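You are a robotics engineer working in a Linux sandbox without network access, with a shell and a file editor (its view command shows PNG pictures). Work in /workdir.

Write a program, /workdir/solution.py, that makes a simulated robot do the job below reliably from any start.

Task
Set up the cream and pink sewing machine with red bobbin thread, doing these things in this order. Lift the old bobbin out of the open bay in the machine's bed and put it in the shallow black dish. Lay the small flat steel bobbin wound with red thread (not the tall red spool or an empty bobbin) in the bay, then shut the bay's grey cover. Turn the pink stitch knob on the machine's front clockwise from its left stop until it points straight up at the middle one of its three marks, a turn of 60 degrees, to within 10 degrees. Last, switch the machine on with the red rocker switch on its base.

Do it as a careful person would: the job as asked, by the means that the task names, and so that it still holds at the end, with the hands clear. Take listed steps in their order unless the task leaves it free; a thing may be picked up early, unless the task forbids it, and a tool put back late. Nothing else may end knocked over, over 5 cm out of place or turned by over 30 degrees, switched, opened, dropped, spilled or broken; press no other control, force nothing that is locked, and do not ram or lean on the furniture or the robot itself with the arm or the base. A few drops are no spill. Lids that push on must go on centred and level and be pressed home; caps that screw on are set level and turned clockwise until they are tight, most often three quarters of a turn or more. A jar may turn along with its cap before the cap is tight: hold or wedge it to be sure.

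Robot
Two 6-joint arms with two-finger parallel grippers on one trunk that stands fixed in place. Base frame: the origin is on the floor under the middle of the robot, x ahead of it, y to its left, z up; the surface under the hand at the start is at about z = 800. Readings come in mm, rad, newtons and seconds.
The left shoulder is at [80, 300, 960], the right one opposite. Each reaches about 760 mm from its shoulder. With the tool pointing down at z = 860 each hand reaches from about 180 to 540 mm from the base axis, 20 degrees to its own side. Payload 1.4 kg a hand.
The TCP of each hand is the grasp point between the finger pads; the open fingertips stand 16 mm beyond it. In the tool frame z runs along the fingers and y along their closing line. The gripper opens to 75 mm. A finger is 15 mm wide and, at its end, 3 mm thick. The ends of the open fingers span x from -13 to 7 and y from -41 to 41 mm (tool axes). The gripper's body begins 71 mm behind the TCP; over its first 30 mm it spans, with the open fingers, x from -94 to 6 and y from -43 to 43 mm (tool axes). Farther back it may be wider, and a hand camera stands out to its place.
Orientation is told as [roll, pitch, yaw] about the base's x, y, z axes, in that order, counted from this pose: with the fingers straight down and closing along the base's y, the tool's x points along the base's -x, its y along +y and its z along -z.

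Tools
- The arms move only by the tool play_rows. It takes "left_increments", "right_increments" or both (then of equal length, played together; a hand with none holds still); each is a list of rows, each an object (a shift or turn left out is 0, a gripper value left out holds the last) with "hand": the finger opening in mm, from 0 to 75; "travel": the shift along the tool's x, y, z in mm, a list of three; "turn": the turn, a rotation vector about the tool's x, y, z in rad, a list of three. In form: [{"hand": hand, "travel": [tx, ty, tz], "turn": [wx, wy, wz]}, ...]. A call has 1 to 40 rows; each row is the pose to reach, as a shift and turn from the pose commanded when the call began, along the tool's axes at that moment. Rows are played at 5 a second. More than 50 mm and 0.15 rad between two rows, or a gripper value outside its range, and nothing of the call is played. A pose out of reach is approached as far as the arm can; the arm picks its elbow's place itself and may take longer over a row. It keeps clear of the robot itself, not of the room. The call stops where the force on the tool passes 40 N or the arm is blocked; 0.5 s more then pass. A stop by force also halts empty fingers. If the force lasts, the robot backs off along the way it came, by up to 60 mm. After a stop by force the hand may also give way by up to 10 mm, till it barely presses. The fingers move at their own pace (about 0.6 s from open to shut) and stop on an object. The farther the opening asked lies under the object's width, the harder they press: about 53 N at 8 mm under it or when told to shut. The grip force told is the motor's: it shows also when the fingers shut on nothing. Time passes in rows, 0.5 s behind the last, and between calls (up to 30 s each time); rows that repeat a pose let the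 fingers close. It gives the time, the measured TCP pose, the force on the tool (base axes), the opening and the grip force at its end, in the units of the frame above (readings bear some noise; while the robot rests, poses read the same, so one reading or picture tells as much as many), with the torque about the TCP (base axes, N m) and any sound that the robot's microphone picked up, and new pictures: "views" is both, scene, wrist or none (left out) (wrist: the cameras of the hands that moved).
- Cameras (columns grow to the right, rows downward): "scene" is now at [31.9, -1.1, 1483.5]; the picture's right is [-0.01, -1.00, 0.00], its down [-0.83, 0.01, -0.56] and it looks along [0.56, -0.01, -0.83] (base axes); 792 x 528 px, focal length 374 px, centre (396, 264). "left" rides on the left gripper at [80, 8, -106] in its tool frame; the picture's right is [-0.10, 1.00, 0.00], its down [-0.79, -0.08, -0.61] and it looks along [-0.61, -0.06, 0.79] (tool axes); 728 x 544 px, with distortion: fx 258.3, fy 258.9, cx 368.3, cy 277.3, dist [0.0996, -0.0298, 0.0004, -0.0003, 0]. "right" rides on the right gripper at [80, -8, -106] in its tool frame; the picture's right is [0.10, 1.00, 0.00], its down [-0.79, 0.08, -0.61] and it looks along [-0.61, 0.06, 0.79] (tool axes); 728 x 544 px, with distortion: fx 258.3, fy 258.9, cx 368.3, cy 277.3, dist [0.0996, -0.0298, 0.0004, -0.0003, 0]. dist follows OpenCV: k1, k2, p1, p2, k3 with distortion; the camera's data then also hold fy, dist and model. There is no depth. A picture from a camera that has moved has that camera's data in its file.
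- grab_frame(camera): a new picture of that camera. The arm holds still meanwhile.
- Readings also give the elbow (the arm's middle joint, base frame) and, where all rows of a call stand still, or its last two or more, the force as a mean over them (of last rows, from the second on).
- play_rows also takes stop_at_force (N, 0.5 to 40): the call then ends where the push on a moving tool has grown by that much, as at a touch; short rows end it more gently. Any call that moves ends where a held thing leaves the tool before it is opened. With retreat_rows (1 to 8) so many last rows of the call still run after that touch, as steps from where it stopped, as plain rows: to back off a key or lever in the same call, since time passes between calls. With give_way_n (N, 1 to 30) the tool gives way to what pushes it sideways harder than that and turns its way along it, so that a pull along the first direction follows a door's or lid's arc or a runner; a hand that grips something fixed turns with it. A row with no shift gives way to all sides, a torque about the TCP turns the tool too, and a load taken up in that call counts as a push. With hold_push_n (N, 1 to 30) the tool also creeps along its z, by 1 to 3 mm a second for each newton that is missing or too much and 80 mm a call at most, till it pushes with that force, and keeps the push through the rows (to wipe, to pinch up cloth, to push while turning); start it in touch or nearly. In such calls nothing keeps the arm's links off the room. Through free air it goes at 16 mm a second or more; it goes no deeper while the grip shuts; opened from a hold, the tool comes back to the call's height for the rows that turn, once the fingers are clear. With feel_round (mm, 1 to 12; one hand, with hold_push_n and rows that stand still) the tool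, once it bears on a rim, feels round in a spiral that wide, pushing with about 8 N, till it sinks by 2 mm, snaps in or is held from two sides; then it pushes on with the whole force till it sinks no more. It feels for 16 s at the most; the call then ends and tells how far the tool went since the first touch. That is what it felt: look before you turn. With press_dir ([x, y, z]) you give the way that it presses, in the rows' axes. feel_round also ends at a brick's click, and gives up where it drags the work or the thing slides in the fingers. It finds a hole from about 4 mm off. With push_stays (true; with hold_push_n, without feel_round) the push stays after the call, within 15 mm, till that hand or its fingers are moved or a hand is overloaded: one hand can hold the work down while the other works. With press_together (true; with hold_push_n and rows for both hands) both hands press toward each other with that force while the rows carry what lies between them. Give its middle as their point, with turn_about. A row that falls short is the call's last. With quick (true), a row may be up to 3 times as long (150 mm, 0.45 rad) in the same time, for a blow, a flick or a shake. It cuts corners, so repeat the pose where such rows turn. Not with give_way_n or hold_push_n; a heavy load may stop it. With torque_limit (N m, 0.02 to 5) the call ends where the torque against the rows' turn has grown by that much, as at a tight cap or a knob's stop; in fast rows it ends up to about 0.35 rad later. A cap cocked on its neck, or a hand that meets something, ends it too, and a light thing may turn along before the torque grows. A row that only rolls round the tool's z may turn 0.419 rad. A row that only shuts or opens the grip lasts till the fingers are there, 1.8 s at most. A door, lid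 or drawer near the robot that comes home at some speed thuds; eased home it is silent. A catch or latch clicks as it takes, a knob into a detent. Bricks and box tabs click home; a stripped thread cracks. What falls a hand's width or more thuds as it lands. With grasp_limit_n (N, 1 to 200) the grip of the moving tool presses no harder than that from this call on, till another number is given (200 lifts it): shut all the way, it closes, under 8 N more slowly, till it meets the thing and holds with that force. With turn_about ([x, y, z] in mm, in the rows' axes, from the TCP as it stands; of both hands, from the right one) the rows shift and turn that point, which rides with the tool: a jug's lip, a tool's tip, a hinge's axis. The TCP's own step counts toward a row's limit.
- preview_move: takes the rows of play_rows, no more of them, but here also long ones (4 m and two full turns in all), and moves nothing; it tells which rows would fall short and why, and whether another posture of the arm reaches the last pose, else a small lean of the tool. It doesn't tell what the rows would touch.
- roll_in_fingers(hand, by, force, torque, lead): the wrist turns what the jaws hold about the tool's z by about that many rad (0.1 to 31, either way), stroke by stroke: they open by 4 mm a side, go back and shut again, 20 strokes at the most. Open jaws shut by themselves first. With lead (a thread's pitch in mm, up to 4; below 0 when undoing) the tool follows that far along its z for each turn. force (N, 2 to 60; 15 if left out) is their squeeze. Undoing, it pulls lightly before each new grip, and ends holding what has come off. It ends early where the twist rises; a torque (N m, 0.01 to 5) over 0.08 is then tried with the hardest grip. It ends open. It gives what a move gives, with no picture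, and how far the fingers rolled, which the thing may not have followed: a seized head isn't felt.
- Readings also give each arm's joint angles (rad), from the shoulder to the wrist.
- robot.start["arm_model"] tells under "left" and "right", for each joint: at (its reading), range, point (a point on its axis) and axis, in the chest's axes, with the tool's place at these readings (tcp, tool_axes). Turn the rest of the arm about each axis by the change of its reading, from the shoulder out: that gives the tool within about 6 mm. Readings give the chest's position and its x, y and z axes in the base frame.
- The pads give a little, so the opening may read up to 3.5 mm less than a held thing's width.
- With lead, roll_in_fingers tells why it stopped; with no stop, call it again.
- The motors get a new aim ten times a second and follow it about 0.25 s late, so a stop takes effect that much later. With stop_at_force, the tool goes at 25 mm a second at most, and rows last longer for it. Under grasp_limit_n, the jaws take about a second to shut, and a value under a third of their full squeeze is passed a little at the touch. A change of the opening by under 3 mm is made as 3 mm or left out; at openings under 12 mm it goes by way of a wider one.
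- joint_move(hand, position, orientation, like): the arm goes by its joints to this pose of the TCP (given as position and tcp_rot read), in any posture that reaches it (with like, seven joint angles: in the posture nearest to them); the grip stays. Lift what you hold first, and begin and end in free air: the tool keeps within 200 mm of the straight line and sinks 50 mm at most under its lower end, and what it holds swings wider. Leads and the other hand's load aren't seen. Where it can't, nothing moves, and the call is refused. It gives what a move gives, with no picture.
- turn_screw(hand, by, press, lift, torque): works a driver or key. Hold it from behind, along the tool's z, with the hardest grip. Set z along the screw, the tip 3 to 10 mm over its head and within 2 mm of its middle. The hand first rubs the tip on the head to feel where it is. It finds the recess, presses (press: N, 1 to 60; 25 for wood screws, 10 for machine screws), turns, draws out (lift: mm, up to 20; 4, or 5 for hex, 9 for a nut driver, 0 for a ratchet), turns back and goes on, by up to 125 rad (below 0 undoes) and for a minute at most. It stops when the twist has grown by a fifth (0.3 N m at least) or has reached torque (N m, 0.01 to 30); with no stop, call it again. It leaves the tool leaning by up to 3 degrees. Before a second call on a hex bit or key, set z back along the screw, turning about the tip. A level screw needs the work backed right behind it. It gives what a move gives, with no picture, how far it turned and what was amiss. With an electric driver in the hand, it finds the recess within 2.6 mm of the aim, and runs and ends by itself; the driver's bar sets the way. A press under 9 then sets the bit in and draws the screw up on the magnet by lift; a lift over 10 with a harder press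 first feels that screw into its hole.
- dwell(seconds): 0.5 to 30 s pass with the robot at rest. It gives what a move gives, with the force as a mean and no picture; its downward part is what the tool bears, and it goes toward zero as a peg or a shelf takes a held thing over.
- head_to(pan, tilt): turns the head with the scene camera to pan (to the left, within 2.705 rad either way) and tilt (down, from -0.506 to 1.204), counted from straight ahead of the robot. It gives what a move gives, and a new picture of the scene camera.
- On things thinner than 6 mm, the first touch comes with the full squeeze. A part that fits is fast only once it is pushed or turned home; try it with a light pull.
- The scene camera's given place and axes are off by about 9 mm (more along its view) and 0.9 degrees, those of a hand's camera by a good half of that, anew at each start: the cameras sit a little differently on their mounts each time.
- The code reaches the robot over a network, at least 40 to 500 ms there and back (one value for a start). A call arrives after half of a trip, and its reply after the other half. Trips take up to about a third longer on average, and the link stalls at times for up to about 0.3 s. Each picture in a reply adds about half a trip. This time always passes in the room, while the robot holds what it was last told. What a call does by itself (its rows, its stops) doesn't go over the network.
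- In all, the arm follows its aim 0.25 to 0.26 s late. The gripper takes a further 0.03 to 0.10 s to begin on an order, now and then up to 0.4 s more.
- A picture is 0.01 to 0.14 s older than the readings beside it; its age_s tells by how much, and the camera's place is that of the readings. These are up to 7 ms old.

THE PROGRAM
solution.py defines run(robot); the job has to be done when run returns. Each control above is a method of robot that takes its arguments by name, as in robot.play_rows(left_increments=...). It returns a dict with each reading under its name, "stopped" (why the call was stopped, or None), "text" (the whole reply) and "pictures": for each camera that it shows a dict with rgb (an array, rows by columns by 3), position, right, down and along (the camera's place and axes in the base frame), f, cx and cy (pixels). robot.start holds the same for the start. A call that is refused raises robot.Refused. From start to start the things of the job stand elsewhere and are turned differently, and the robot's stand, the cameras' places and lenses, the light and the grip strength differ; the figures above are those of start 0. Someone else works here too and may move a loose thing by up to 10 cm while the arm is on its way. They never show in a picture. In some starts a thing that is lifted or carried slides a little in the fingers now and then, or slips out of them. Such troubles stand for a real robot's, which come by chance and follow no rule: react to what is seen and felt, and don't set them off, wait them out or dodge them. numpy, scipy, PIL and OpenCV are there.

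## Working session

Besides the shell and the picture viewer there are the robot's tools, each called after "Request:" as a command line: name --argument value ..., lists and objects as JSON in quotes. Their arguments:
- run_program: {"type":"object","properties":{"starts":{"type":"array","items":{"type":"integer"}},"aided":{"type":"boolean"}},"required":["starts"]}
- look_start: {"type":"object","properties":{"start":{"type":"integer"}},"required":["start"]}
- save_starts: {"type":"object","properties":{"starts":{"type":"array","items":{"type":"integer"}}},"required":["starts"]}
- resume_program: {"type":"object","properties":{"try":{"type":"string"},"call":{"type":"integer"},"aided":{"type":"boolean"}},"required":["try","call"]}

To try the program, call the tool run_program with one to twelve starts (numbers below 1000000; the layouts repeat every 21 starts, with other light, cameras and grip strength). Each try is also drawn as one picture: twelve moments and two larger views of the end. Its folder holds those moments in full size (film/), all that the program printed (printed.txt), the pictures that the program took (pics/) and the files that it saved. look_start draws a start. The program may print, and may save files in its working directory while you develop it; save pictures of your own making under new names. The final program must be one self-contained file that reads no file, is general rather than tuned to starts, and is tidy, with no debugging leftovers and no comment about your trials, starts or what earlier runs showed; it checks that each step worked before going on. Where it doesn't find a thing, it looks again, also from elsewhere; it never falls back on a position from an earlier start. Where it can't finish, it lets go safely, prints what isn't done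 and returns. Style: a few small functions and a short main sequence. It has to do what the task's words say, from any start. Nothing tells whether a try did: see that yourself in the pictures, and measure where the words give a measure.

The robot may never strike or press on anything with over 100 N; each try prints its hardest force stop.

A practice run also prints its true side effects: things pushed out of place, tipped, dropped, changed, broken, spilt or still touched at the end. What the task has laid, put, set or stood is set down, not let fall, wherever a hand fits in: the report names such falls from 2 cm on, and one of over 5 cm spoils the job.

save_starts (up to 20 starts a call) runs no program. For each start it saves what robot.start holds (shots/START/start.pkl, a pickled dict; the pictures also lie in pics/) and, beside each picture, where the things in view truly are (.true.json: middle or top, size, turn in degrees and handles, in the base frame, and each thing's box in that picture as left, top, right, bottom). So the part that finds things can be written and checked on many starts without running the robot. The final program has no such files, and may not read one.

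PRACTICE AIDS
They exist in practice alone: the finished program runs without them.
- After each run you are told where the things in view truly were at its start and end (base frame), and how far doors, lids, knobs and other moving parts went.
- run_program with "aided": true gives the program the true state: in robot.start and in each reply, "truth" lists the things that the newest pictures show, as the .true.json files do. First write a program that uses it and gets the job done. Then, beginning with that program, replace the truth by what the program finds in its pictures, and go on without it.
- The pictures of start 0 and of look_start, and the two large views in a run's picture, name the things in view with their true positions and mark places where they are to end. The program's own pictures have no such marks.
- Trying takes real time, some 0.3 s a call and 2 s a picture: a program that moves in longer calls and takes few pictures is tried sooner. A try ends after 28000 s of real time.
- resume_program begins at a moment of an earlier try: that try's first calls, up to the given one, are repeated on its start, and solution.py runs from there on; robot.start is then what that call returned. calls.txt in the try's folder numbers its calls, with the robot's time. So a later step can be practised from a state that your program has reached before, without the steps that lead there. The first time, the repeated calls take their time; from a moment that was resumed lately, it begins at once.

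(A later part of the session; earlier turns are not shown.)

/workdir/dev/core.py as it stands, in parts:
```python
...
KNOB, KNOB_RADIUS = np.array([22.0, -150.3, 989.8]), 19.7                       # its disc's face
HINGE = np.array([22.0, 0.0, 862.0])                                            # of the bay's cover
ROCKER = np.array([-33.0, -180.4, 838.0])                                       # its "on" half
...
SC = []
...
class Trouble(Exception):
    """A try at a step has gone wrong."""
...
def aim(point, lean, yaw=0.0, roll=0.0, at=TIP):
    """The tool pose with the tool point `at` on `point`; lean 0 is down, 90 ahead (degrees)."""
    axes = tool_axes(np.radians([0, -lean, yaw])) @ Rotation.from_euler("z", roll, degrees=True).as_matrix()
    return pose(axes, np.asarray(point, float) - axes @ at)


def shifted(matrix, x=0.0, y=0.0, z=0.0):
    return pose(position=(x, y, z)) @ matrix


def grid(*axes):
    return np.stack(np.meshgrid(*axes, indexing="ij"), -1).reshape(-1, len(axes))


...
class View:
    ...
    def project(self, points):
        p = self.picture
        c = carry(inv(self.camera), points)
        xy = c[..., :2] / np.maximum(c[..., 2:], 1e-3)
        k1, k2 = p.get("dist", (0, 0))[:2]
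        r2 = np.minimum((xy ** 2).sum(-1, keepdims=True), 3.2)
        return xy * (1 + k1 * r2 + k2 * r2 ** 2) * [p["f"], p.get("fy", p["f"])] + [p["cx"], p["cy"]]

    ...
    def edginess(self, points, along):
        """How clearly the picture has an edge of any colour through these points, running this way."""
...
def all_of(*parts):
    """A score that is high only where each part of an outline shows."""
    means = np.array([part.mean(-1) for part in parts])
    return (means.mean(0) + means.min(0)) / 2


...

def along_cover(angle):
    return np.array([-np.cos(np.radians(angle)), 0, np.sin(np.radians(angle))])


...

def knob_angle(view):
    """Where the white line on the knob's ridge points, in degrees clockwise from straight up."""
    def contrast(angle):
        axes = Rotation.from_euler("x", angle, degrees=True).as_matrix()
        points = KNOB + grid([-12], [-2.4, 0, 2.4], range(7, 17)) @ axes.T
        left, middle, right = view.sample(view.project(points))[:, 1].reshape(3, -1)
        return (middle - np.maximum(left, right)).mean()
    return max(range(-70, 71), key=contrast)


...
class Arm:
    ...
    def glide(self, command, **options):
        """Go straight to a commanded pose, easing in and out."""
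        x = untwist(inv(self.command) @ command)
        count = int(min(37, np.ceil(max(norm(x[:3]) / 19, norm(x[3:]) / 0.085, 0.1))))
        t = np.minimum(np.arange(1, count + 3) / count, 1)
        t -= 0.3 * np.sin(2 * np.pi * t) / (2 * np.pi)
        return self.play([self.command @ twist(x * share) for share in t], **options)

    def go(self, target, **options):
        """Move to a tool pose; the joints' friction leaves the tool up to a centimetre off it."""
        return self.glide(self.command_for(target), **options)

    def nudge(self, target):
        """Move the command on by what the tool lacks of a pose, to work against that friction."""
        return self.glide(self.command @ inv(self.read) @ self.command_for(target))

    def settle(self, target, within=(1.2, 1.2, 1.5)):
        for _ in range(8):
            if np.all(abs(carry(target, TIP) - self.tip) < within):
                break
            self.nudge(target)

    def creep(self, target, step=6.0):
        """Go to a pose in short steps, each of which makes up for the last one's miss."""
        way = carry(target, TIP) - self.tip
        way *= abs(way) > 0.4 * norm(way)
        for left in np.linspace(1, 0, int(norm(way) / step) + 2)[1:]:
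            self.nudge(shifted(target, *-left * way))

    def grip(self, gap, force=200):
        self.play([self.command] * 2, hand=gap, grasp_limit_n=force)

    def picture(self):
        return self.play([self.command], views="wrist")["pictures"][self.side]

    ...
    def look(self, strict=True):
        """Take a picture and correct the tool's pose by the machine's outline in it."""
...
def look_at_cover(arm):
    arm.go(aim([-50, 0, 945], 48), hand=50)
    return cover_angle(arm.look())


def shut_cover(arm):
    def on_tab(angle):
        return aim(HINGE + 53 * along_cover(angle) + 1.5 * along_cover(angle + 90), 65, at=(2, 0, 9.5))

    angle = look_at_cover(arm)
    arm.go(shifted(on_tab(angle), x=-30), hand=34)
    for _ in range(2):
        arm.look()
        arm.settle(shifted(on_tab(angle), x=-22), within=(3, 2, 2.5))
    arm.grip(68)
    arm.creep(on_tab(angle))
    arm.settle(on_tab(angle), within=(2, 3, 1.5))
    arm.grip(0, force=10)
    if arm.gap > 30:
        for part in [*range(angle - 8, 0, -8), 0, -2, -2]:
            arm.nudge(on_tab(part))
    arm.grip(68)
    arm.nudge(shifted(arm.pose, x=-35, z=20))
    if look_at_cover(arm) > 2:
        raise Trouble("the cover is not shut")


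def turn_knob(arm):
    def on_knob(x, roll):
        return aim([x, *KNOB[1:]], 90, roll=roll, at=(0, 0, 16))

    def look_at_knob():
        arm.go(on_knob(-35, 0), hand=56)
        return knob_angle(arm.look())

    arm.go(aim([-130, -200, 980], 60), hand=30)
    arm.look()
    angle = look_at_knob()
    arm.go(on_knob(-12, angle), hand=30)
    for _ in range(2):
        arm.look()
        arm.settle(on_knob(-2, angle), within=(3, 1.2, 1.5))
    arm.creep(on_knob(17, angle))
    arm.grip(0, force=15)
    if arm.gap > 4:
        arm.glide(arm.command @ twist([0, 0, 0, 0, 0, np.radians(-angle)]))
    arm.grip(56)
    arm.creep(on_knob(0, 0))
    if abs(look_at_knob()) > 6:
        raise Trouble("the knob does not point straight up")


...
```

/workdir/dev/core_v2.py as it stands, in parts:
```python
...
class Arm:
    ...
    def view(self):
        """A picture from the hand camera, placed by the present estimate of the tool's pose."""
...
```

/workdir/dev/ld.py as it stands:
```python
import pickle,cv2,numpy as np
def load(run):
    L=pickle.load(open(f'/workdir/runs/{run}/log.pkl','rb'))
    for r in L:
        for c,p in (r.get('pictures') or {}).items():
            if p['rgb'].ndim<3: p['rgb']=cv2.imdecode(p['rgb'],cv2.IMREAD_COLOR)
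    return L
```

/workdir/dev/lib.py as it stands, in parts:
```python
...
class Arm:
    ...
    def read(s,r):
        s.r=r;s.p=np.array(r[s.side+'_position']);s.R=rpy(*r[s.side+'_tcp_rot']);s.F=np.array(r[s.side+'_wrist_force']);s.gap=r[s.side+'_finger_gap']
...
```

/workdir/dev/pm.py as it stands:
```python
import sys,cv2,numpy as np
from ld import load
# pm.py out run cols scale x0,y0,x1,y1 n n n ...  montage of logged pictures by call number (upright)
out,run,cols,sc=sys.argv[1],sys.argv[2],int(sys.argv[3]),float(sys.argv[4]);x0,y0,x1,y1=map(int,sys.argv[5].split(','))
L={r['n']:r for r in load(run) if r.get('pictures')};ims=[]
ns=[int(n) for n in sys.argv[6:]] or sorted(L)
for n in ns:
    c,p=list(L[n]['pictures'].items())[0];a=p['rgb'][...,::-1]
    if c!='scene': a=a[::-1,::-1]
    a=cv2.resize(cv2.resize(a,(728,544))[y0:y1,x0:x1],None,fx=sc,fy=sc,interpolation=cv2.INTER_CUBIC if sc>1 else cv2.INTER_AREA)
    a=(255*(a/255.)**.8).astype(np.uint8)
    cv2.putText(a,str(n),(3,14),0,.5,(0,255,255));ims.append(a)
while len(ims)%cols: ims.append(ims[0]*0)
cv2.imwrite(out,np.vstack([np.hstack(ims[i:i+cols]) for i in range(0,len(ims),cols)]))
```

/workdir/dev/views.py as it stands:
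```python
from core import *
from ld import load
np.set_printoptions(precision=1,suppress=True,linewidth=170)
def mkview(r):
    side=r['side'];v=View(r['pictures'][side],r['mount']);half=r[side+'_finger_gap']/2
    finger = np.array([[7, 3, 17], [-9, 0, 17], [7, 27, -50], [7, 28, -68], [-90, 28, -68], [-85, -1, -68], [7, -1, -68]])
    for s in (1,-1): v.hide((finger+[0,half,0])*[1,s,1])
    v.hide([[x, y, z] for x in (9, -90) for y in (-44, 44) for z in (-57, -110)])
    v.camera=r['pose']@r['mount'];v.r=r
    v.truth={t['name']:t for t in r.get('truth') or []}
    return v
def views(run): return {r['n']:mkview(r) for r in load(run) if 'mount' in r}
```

View /workdir/runs/008_start0/film.png

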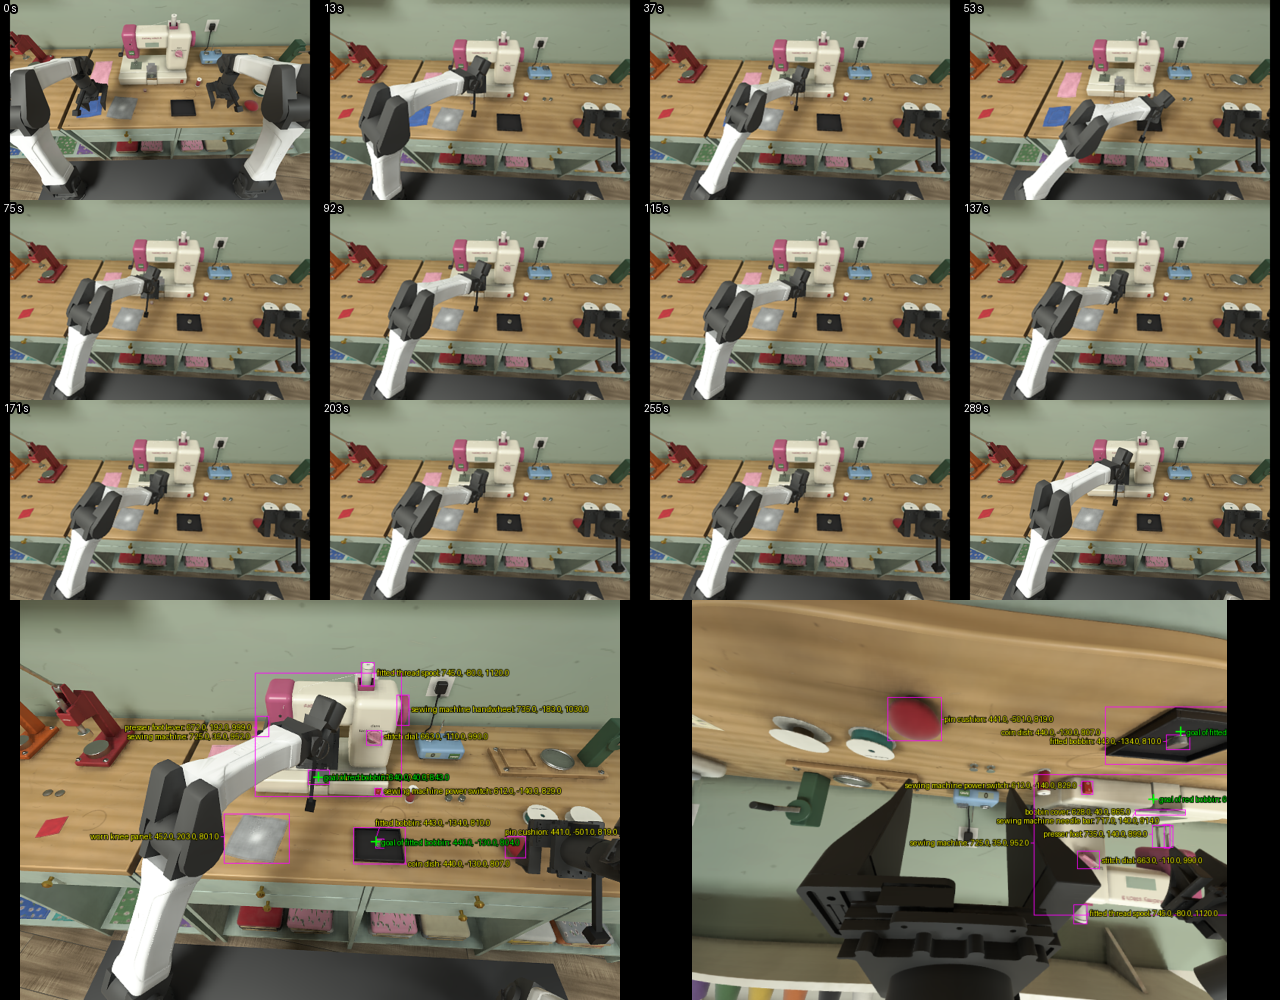

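```bash
cd /workdir/dev; python pm.py /tmp/m.png 008_start0 3 2.0 250,130,480,330 112 114 132 134 137 161 164 166 169
```

```text
(no output)
```

View /tmp/m.png

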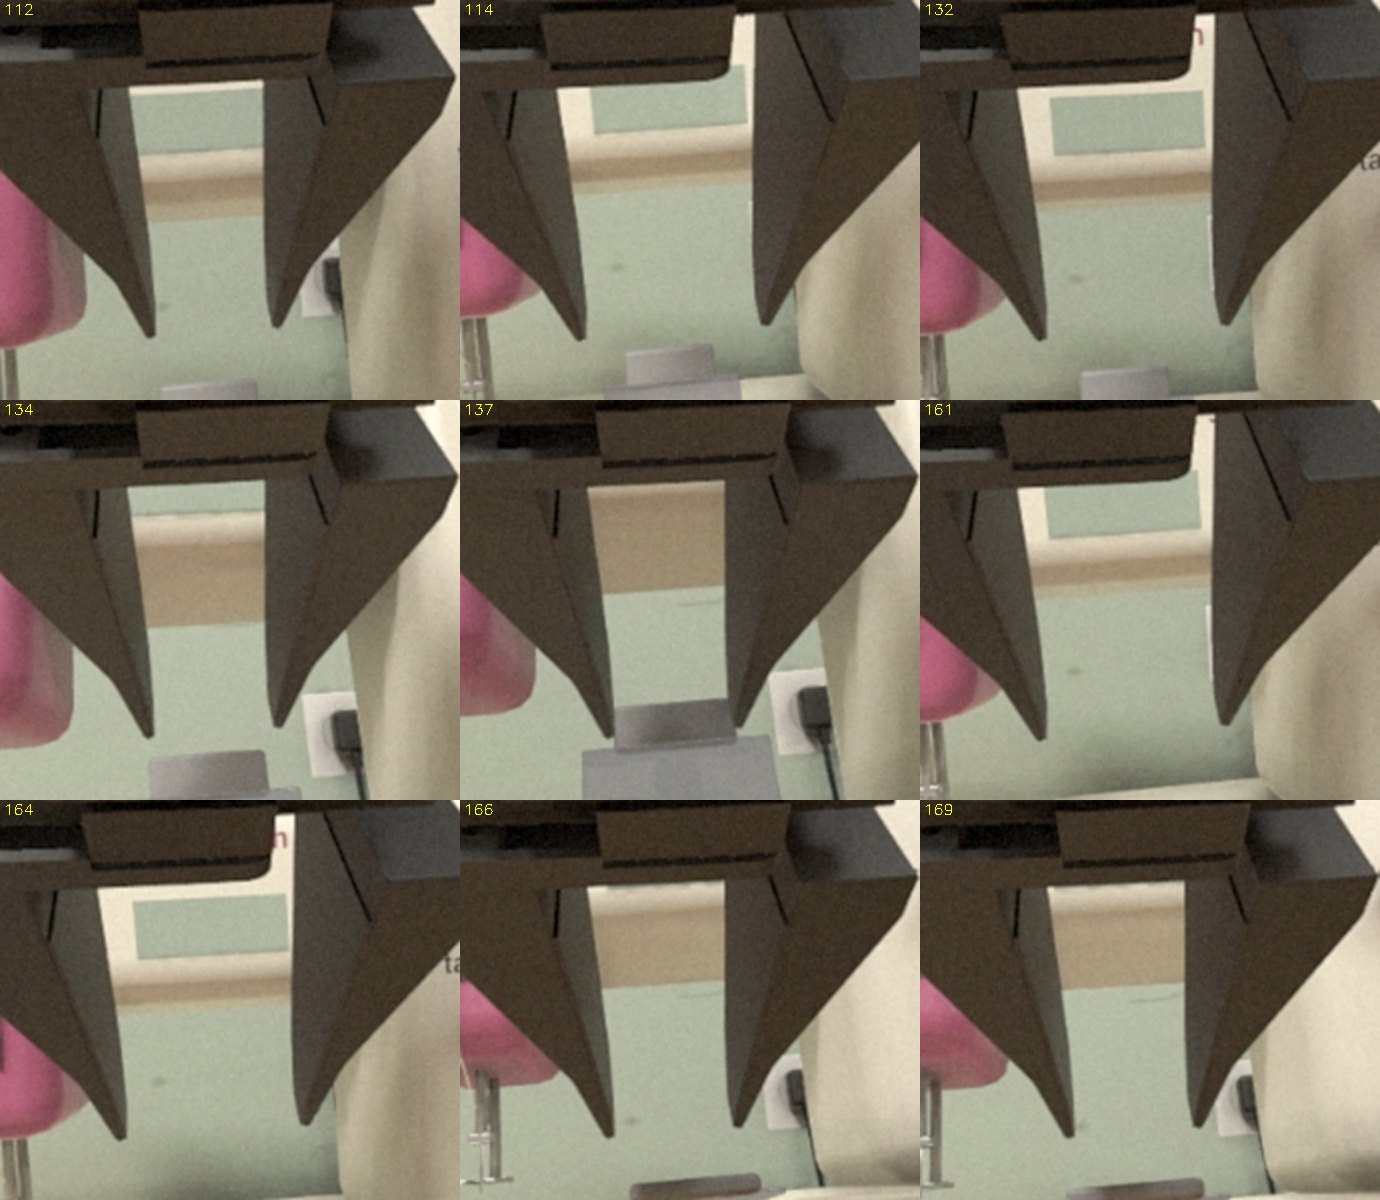

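```bash
cd /workdir/dev; python pm.py /tmp/m.png 008_start0 3 2.6 275,285,445,445 112 114 132 134 137 161 164 166 169
```

```text
(no output)
```

View /tmp/m.png

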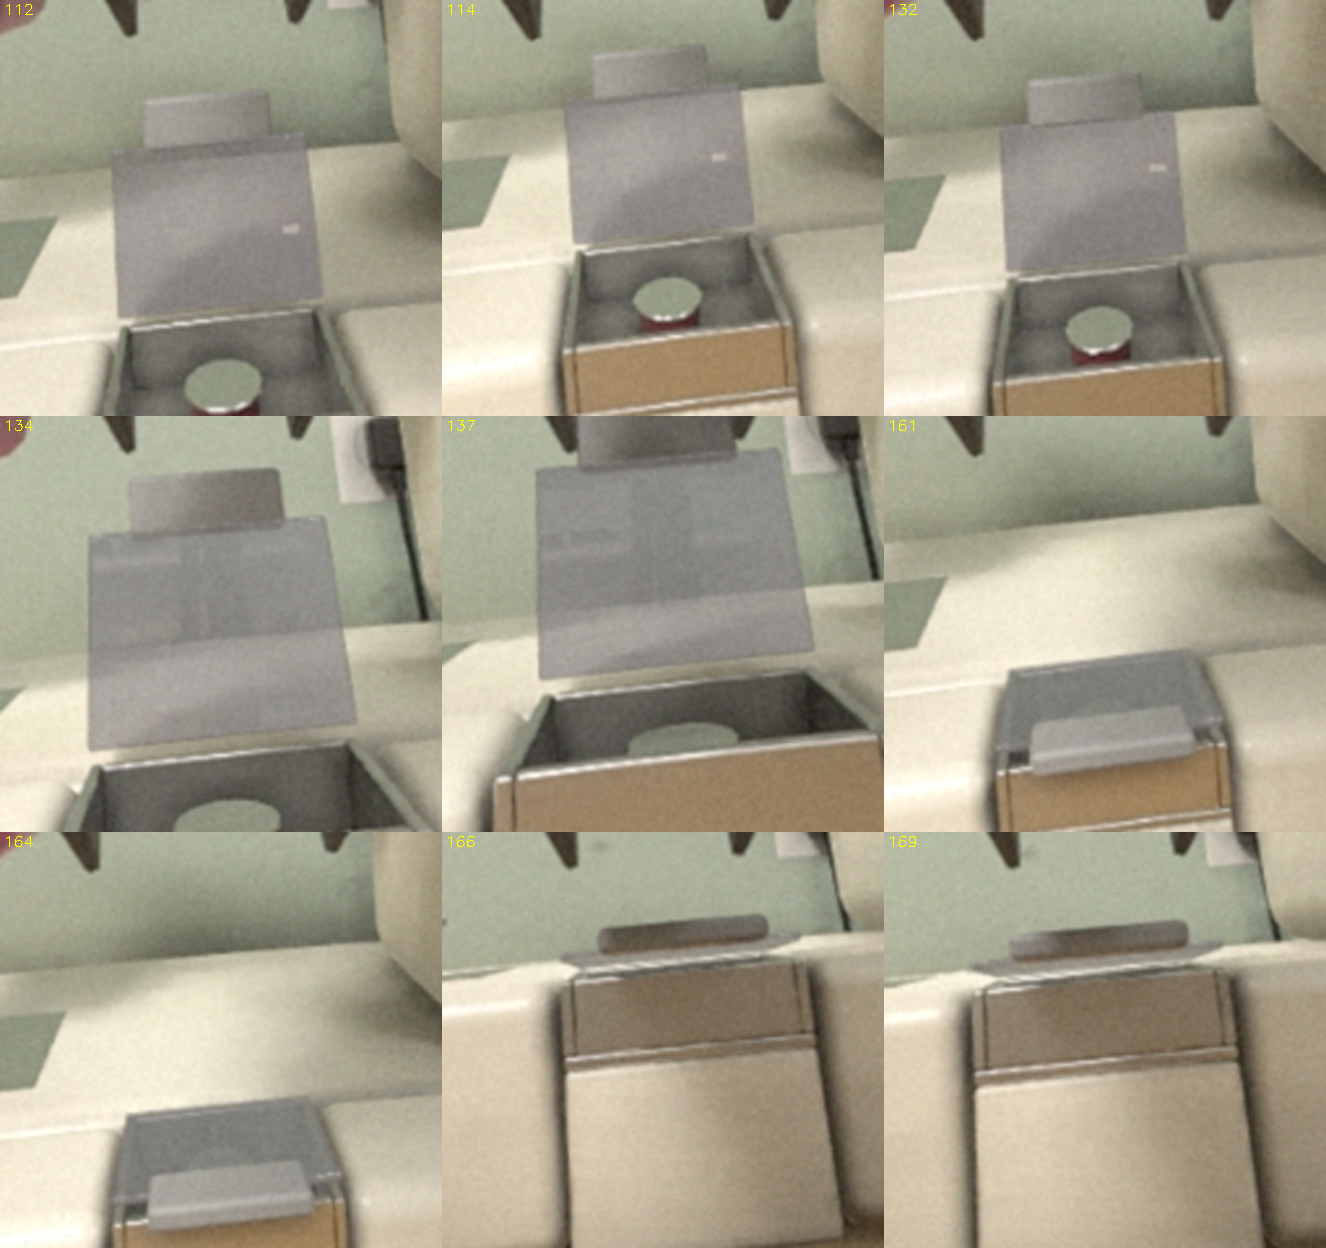

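```bash
cd /workdir/dev; cat > t13.py <<'E'
from views import *
import sys
def mask(view, angle, t0=0,t1=4.5,r1=59):
    axes = np.array([along_cover(angle), [0, 1, 0], along_cover(angle + 90)])
    m=np.zeros(view.free.shape,np.uint8)
    for box in (grid([0,46],[-30,30],[-.5,.5]),grid([46,r1],[-19.5,19.5],[t0,t1])):
        cv2.fillConvexPoly(m, cv2.convexHull(np.int32(16*view.project(HINGE+box@axes))),1,shift=4)
    return m
def cov(view):
    blue=view.rgb@[-.5,-.5,1]/(view.rgb.sum(2)+30)
    k=np.ones((5,5),np.uint8)
    def like(a):
        m=mask(view,a)
        return blue[(m>cv2.erode(m,k))&(view.free>0)].mean()-blue[(cv2.dilate(m,k)>m)&(view.free>0)].mean()
    s=np.array([like(a) for a in range(-4,106)])
    return s.argmax()-4,s
ims=[]
for run in sys.argv[1:]:
  for n,v in views(run).items():
    if 'bobbin cover' not in v.truth or v.r['side']!='left' or norm(v.camera[:3,3]-HINGE)>260: continue
    t=v.truth['bobbin cover']['now']
    a,s=cov(v)
    far=abs(np.arange(-4,106)-a)>15
    print(run[:3],n,v.camera[:3,3].astype(int),t,a,'%.3f %.3f'%(s.max(),s[far].max()))
    if run[:3]=='008' and n in (114,134,137,161,166,169) or run[:3]=='007' and n in (105,114,119,127,129,139):
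        c=v.project(HINGE+[-10,0,15]).astype(int)
        im=cv2.resize(v.picture['rgb'][c[1]-70:c[1]+70,c[0]-80:c[0]+80,::-1],None,fx=2.2,fy=2.2,interpolation=cv2.INTER_CUBIC)
        axes = np.array([along_cover(t), [0, 1, 0], along_cover(t + 90)])
        for box in (grid([0,46],[-30,30],[-.5,.5]),grid([46,59],[-19.5,19.5],[0,4.5])):
            cv2.polylines(im,[cv2.convexHull(np.int32((v.project(HINGE+box@axes)-c+[80.5,70.5])*2.2))],True,(0,0,255))
        ims.append(im[::-1,::-1])
cv2.imwrite('/tmp/m.png',np.vstack([np.hstack(ims[i:i+4]) for i in range(0,12,4)]))
E
python t13.py 007_start0 008_start0 2>&1 | grep -v Warn
```

```text
  return blue[(m>cv2.erode(m,k))&(view.free>0)].mean()-blue[(cv2.dilate(m,k)>m)&(view.free>0)].mean()
  ret = ret.dtype.type(ret / rcount)
007 14 [-173    4  913] 100.0 105 0.012 0.011
007 23 [-144    8  896] 100.0 105 0.015 0.014
007 37 [-144    7  868] 100.0 29 0.016 0.013
007 39 [-145    6  865] 100.0 26 0.017 0.010
007 46 [-146    6  902] 100.0 105 0.015 0.012
007 63 [-215   52  924] 100.0 0 0.017 0.016
007 65 [-208   48  884] 100.0 71 0.014 0.014
007 72 [-212   51  845] 100.0 64 nan nan
007 74 [-212   49  843] 100.0 -4 nan nan
007 76 [-216   51  911] 100.0 -1 0.017 0.015
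007 78 [-195    7  921] 100.0 105 0.014 0.011
007 80 [-141    4  896] 100.0 0 0.015 0.015
007 95 [-144    9  866] 100.0 105 0.012 0.011
007 103 [-141    8  903] 100.0 105 0.015 0.015
007 105 [-149    9  894] 100.0 -3 0.017 0.007
007 114 [-132    3  898] 100.0 1 0.015 0.012
007 119 [-109    8  897] 100.0 102 0.007 0.006
007 121 [-109    8  898] 100.0 103 0.007 0.005
007 127 [-156    3  885] 51.0 -1 0.013 0.010
007 129 [-164    8  880] 51.0 -2 0.013 0.011
007 136 [-175    4  851] 54.9 -4 0.012 0.007
007 139 [-208    0  927] 54.9 1 0.017 0.009
008 13 [-176    4  977] 100.0 104 0.014 0.013
008 22 [-190    8  906] 100.0 101 0.013 0.011
008 24 [-148    4  902] 100.0 105 0.013 0.011
008 27 [-146    6  890] 100.0 105 0.013 0.011
008 62 [-215   55  919] 100.0 89 0.016 0.015
008 64 [-212   52  888] 100.0 72 0.017 0.016
008 86 [-192    2  916] 100.0 32 0.015 0.014
008 88 [-146    6  896] 100.0 105 0.015 0.013
008 89 [-146    6  896] 100.0 105 0.016 0.013
008 112 [-180    3  960] 100.0 105 0.016 0.013
008 114 [-195    6  971] 100.0 105 0.014 0.012
008 116 [-198    9  864] 100.0 101 0.013 0.009
008 119 [-192    7  861] 100.0 100 0.014 0.011
008 129 [-198    4  971] 100.0 105 0.014 0.013
008 132 [-197    5  978] 100.0 103 0.014 0.012
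008 134 [-146    5  906] 100.0 104 0.012 0.011
008 137 [-135    7  890] 100.0 0 0.013 0.013
008 161 [-196    5  971] 4.4 3 0.028 0.004
008 164 [-196    5  979] 4.4 3 0.028 0.004
008 166 [-196    9  867] 4.4 -4 0.020 -0.004
008 169 [-189    6  866] 4.4 -4 0.019 -0.004
008 179 [-197    4  970] 4.4 3 0.029 0.004
008 182 [-196    6  980] 4.4 3 0.029 0.005
008 184 [-195    9  869] 4.4 -3 0.014 -0.007
008 187 [-189    7  865] 4.4 -4 0.021 -0.002
008 197 [-199    2  970] 4.4 3 0.029 0.004
008 200 [-196    4  980] 4.4 3 0.029 0.004
008 202 [-196    9  870] 4.4 -3 0.015 -0.008
008 205 [-188    6  865] 4.4 -4 0.021 -0.004
008 216 [-196    3  972] 4.4 3 0.029 0.004
008 219 [-194    5  979] 4.4 3 0.029 0.004
008 221 [-197    9  867] 4.4 -4 0.019 -0.005
008 225 [-189    5  864] 4.4 -4 0.021 -0.003
008 236 [-198    4  970] 4.4 3 0.029 0.004
```

View /tmp/m.png

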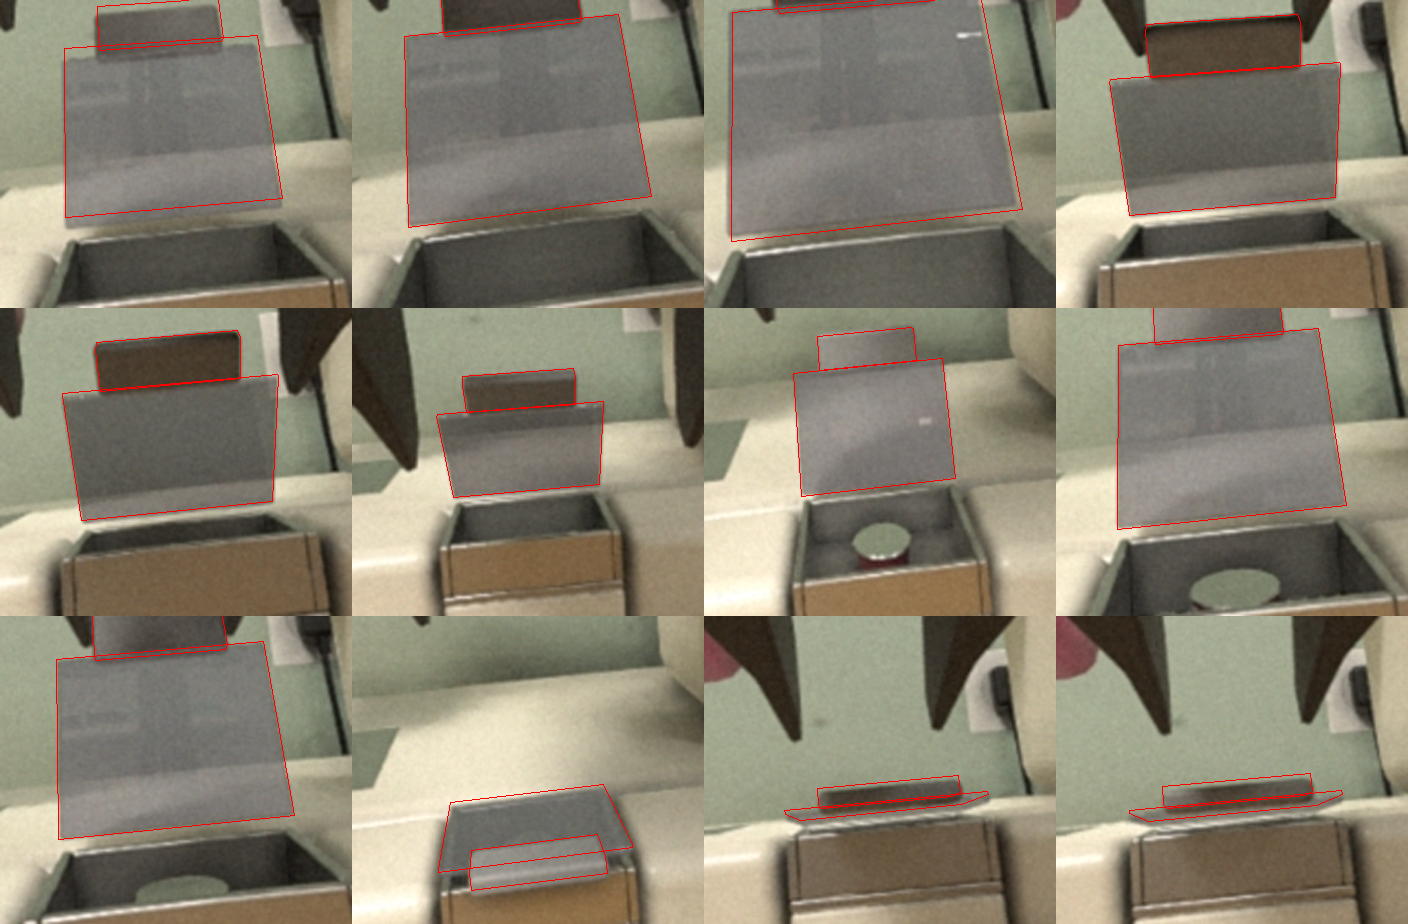

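```bash
cd /workdir/dev; cat > t13.py <<'E'
from views import *
import sys
def cov(view):
    def like(angle):
        axes = np.array([along_cover(angle), [0, 1, 0], along_cover(angle + 90)])
        def edge(way, *spans):
            return view.edginess(HINGE + grid(*spans) @ axes, axes[way])
        ends = [edge(1, [59], range(-16, 17, 4), [t]) for t in (0, 4.5)]
        return all_of(ends[0]+ends[1], edge(1, [46], [-28, -25, -22, 22, 25, 28], [0]), edge(0, [49, 53, 57], [-19.5, 19.5], [2]),
                      edge(0, range(15, 44, 4), [-30, 30], [0]))
    s=np.array([like(a) for a in range(-4,106)])
    return s.argmax()-4,s
for run in sys.argv[1:]:
  for n,v in views(run).items():
    if 'bobbin cover' not in v.truth or v.r['side']!='left' or norm(v.camera[:3,3]-HINGE)>260 or v.camera[2,3]<895: continue
    t=v.truth['bobbin cover']['now']
    a,s=cov(v)
    far=abs(np.arange(-4,106)-a)>15
    print(run[:3],n,v.camera[:3,3].astype(int),t,a,'%.3f %.3f'%(s.max(),s[far].max()))
E
python t13.py 006_start0 007_start0 008_start0 2>&1 | grep -v Warn
```

```text
006 9 [-161    4  927] 100.0 16 0.307 0.271
006 20 [-141    6  911] 100.0 97 0.219 0.193
006 29 [-151   12  904] 100.0 100 0.211 0.172
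006 43 [-138    6  906] 100.0 13 0.239 0.064
007 14 [-173    4  913] 100.0 97 0.343 0.254
007 23 [-144    8  896] 100.0 9 0.226 0.225
007 46 [-146    6  902] 100.0 11 0.263 0.145
007 63 [-215   52  924] 100.0 1 0.288 0.209
007 76 [-216   51  911] 100.0 1 0.325 0.040
007 78 [-195    7  921] 100.0 15 0.190 0.143
007 80 [-141    4  896] 100.0 9 0.267 0.089
007 103 [-141    8  903] 100.0 98 0.203 0.200
007 114 [-132    3  898] 100.0 97 0.939 0.190
007 119 [-109    8  897] 100.0 95 0.468 0.223
007 121 [-109    8  898] 100.0 95 0.453 0.164
007 139 [-208    0  927] 54.9 53 0.911 0.411
008 13 [-176    4  977] 100.0 102 0.488 0.205
008 22 [-190    8  906] 100.0 8 0.390 0.195
008 24 [-148    4  902] 100.0 96 0.297 0.191
008 62 [-215   55  919] 100.0 1 0.325 0.153
008 86 [-192    2  916] 100.0 10 0.258 0.130
008 88 [-146    6  896] 100.0 9 0.260 0.143
008 89 [-146    6  896] 100.0 9 0.287 0.137
008 112 [-180    3  960] 100.0 105 0.416 0.221
008 114 [-195    6  971] 100.0 87 0.419 0.405
008 129 [-198    4  971] 100.0 101 0.414 0.356
008 132 [-197    5  978] 100.0 96 0.609 0.186
008 134 [-146    5  906] 100.0 96 0.755 0.209
008 161 [-196    5  971] 4.4 2 0.561 0.365
008 164 [-196    5  979] 4.4 2 0.574 0.309
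008 179 [-197    4  970] 4.4 2 0.586 0.307
008 182 [-196    6  980] 4.4 2 0.504 0.290
008 197 [-199    2  970] 4.4 2 0.680 0.348
008 200 [-196    4  980] 4.4 2 0.478 0.284
008 216 [-196    3  972] 4.4 2 0.595 0.388
008 219 [-194    5  979] 4.4 2 0.516 0.344
008 236 [-198    4  970] 4.4 2 0.625 0.291
```

```bash
cd /workdir/dev; cat > t14.py <<'E'
from views import *
from scipy.optimize import minimize
V=[]
for run in ['006_start0','007_start0','008_start0']:
  for n,v in views(run).items():
    if 'bobbin cover' not in v.truth or v.r['side']!='left' or norm(v.camera[:3,3]-HINGE)>260 or not v.r['ok']: continue
    shades = np.log(cv2.GaussianBlur(v.rgb, None, 1.0) + 25)
    v.slopes = [cv2.Sobel(shades, -1, *axis, scale=1 / 8) for axis in ((1, 0), (0, 1))]
    V.append((v,v.truth['bobbin cover']['now']))
print(len(V))
def score(p,sel=None):
    hx,hz,hy,r0,r1,w0,w1,t0,t1,tp=p;out=[]
    for v,a in V:
        axes = np.array([along_cover(a), [0, 1, 0], along_cover(a + 90)]);H=np.array([hx,hy,hz])
        e=lambda way,*s:v.edginess(H+grid(*s)@axes,axes[way]).mean()
        out.append([e(1,[r1],range(-16,17,4),[t0]),e(1,[r1],range(-16,17,4),[t1]),e(1,[r0],[-28,-25,-22,22,25,28],[tp]),e(0,[49,53,57],[-w1,w1],[(t0+t1)/2]),e(0,range(10,44,4),[-w0,w0],[tp]),e(1,[0],range(-25,26,5),[tp])])
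    return np.array(out)
p=np.array([22,862,0,46,59,30,19.5,0,4.5,0.])
print(score(p).mean(0))
for it in range(4):
  for i in range(len(p)):
    ds=np.arange(-2,2.1,.5) if it<2 else np.arange(-1,1.1,.25)
    p[i]+=ds[np.argmax([score(p+d*np.eye(10)[i]).mean() for d in ds])]
  print(np.round(p,2).tolist(),np.round(score(p).mean(0),2).tolist())
E
python t14.py
```

```text
62
[0.3 0.4 0.2 0.2 0.3 0.5]
[20.0, 862.0, 0.5, 46.5, 58.5, 30.0, 19.5, -0.5, 3.0, -0.5] [0.43, 0.43, 0.23, 0.21, 0.34, 0.49]
[20.0, 862.0, 0.0, 46.0, 59.5, 30.0, 19.5, -0.5, 3.5, -0.5] [0.39, 0.48, 0.26, 0.21, 0.33, 0.49]
[20.25, 862.0, 0.25, 46.0, 60.0, 29.75, 19.25, 0.0, 3.5, -1.0] [0.39, 0.5, 0.25, 0.22, 0.38, 0.49]
[20.75, 861.75, 0.25, 46.0, 60.25, 30.0, 19.25, 0.0, 3.5, -1.0] [0.41, 0.5, 0.24, 0.23, 0.4, 0.48]
```

```bash
cd /workdir/dev; cat > t13.py <<'E'
from views import *
import sys
H=np.array([21,0,862.])
def cov(view):
    def like(angle, y):
        axes = np.array([along_cover(angle), [0, 1, 0], along_cover(angle + 90)])
        def edge(way, *spans):
            return view.edginess(H + [0,y,0] + grid(*spans) @ axes, axes[way])
        return all_of(edge(1, [60], range(-16, 17, 4), [0, 3.5]), edge(1, [46], [-28, -25, -22, 22, 25, 28], [-1]), edge(0, [49, 53, 57], [-19.3, 19.3], [2]),
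                      edge(0, range(15, 44, 4), [-30, 30], [-1]))
    s=np.array([max(like(a,y) for y in (-1,0,1)) for a in range(-4,106)])
    return s.argmax()-4,s
for run in sys.argv[1:]:
  for n,v in views(run).items():
    if 'bobbin cover' not in v.truth or v.r['side']!='left' or norm(v.camera[:3,3]-HINGE)>300 or v.camera[2,3]<925: continue
    t=v.truth['bobbin cover']['now']
    a,s=cov(v)
    far=abs(np.arange(-4,106)-a)>25
    print(run[:3],n,v.camera[:3,3].astype(int),t,a,'%.3f %.3f'%(s.max(),s[far].max()), np.arange(-4,106)[far][s[far].argmax()])
E
python t13.py 006_start0 007_start0 008_start0 2>&1 | grep -v Warn
```

```text
006 9 [-161    4  927] 100.0 18 0.258 0.165 101
007 139 [-208    0  927] 54.9 54 0.845 0.397 14
008 13 [-176    4  977] 100.0 102 0.536 0.153 29
008 112 [-180    3  960] 100.0 105 0.428 0.238 25
008 114 [-195    6  971] 100.0 104 0.411 0.235 24
008 129 [-198    4  971] 100.0 104 0.409 0.190 25
008 132 [-197    5  978] 100.0 103 0.616 0.165 27
008 161 [-196    5  971] 4.4 4 0.516 0.068 89
008 164 [-196    5  979] 4.4 4 0.504 0.093 30
008 179 [-197    4  970] 4.4 4 0.548 0.079 87
008 182 [-196    6  980] 4.4 4 0.449 0.116 30
008 197 [-199    2  970] 4.4 4 0.642 0.059 84
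008 200 [-196    4  980] 4.4 4 0.481 0.084 30
008 216 [-196    3  972] 4.4 4 0.568 0.067 90
008 219 [-194    5  979] 4.4 5 0.473 0.097 105
008 236 [-198    4  970] 4.4 4 0.605 0.068 87
```

```bash
cd /workdir/dev; python - <<'E'
s=open('core.py').read()
s=s.replace("HINGE = np.array([22.0, 0.0, 862.0])","HINGE = np.array([21.0, 0.0, 862.0])")
a=s.index('def along_cover'); b=s.index('def knob_angle')
s=s[:a]+'''def cover_axes(angle):
    """From the hinge to the tab, along the hinge, and out of the cover's top."""
    return Rotation.from_euler("y", angle, degrees=True).apply(np.diag([-1.0, 1.0, 1.0]))


def cover_angle(view):
    """How far the bay's cover stands open, in degrees, by the outlines of its tab and its plate."""
    edges = [(grid([60], range(-16, 17, 4), [0, 3.5]), 1), (grid([49, 53, 57], [-19.3, 19.3], [2]), 0),
             (grid([46], [-28, -25, -22, 22, 25, 28], [-1]), 1), (grid(range(15, 44, 4), [-30, 30], [-1]), 0)]

    def likeness(angle):
        axes, hinges = cover_axes(angle), HINGE + grid([0], [-1, 0, 1], [0])[:, None]
        return all_of(*(view.edginess(hinges + points @ axes, axes[way]) for points, way in edges)).max()
    SC.append(max(map(likeness, range(-3, 106))))
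    return np.clip(max(range(-3, 106), key=likeness), 0, 100)


'''+s[b:]
a=s.index('def shut_cover'); b=s.index('def turn_knob')
s=s[:a]+'''def pull_cover(arm, angle):
    """Take the upright cover by the sides of its tab and swing it more than half shut."""
    def on_tab(angle):
        return aim(HINGE + [54, 0, 1.5] @ cover_axes(angle), 65, at=(2, 0, 9.5))

    arm.go(shifted(on_tab(angle), x=-35), hand=34)
    for _ in range(2):
        arm.look()
        arm.settle(shifted(on_tab(angle), x=-22), within=(3, 2, 2.5))
    arm.grip(68)
    arm.creep(on_tab(angle))
    arm.settle(on_tab(angle), within=(2, 3, 1.5))
    arm.grip(0, force=10)
    if arm.gap > 30:
        for part in range(angle - 8, 25, -8):
            arm.nudge(on_tab(part))
        arm.glide(arm.read)
    arm.grip(68)
    arm.nudge(shifted(arm.pose, x=-35, z=10))


def press_cover(arm):
    """Press the half-shut cover home with the fingertips."""
    target = aim([-15, 0, 861], 48)
    arm.go(shifted(target, x=18, z=70), hand=0)
    arm.creep(shifted(target, x=12, z=40), step=12)
    arm.creep(target)
    arm.settle(target, within=(9, 9, 3))
    arm.nudge(shifted(target, z=-6))
    arm.go(shifted(target, z=45))


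def shut_cover(arm):
    angle = look_at_cover(arm)
    if angle > 50:
        pull_cover(arm, angle)
        angle = look_at_cover(arm)
    if angle <= 50:
        press_cover(arm)
    if look_at_cover(arm) > 2:
        raise Trouble("the cover is not shut")


'''+s[b:]
open('core.py','w').write(s)
E
python -c "
from core import *
print(cover_axes(30))"; cd ..; cat dev/core.py dev/wrap.py > solution.py
```

```text
[[-0.8660254  0.         0.5      ]
 [ 0.         1.         0.       ]
 [ 0.5        0.         0.8660254]]
```

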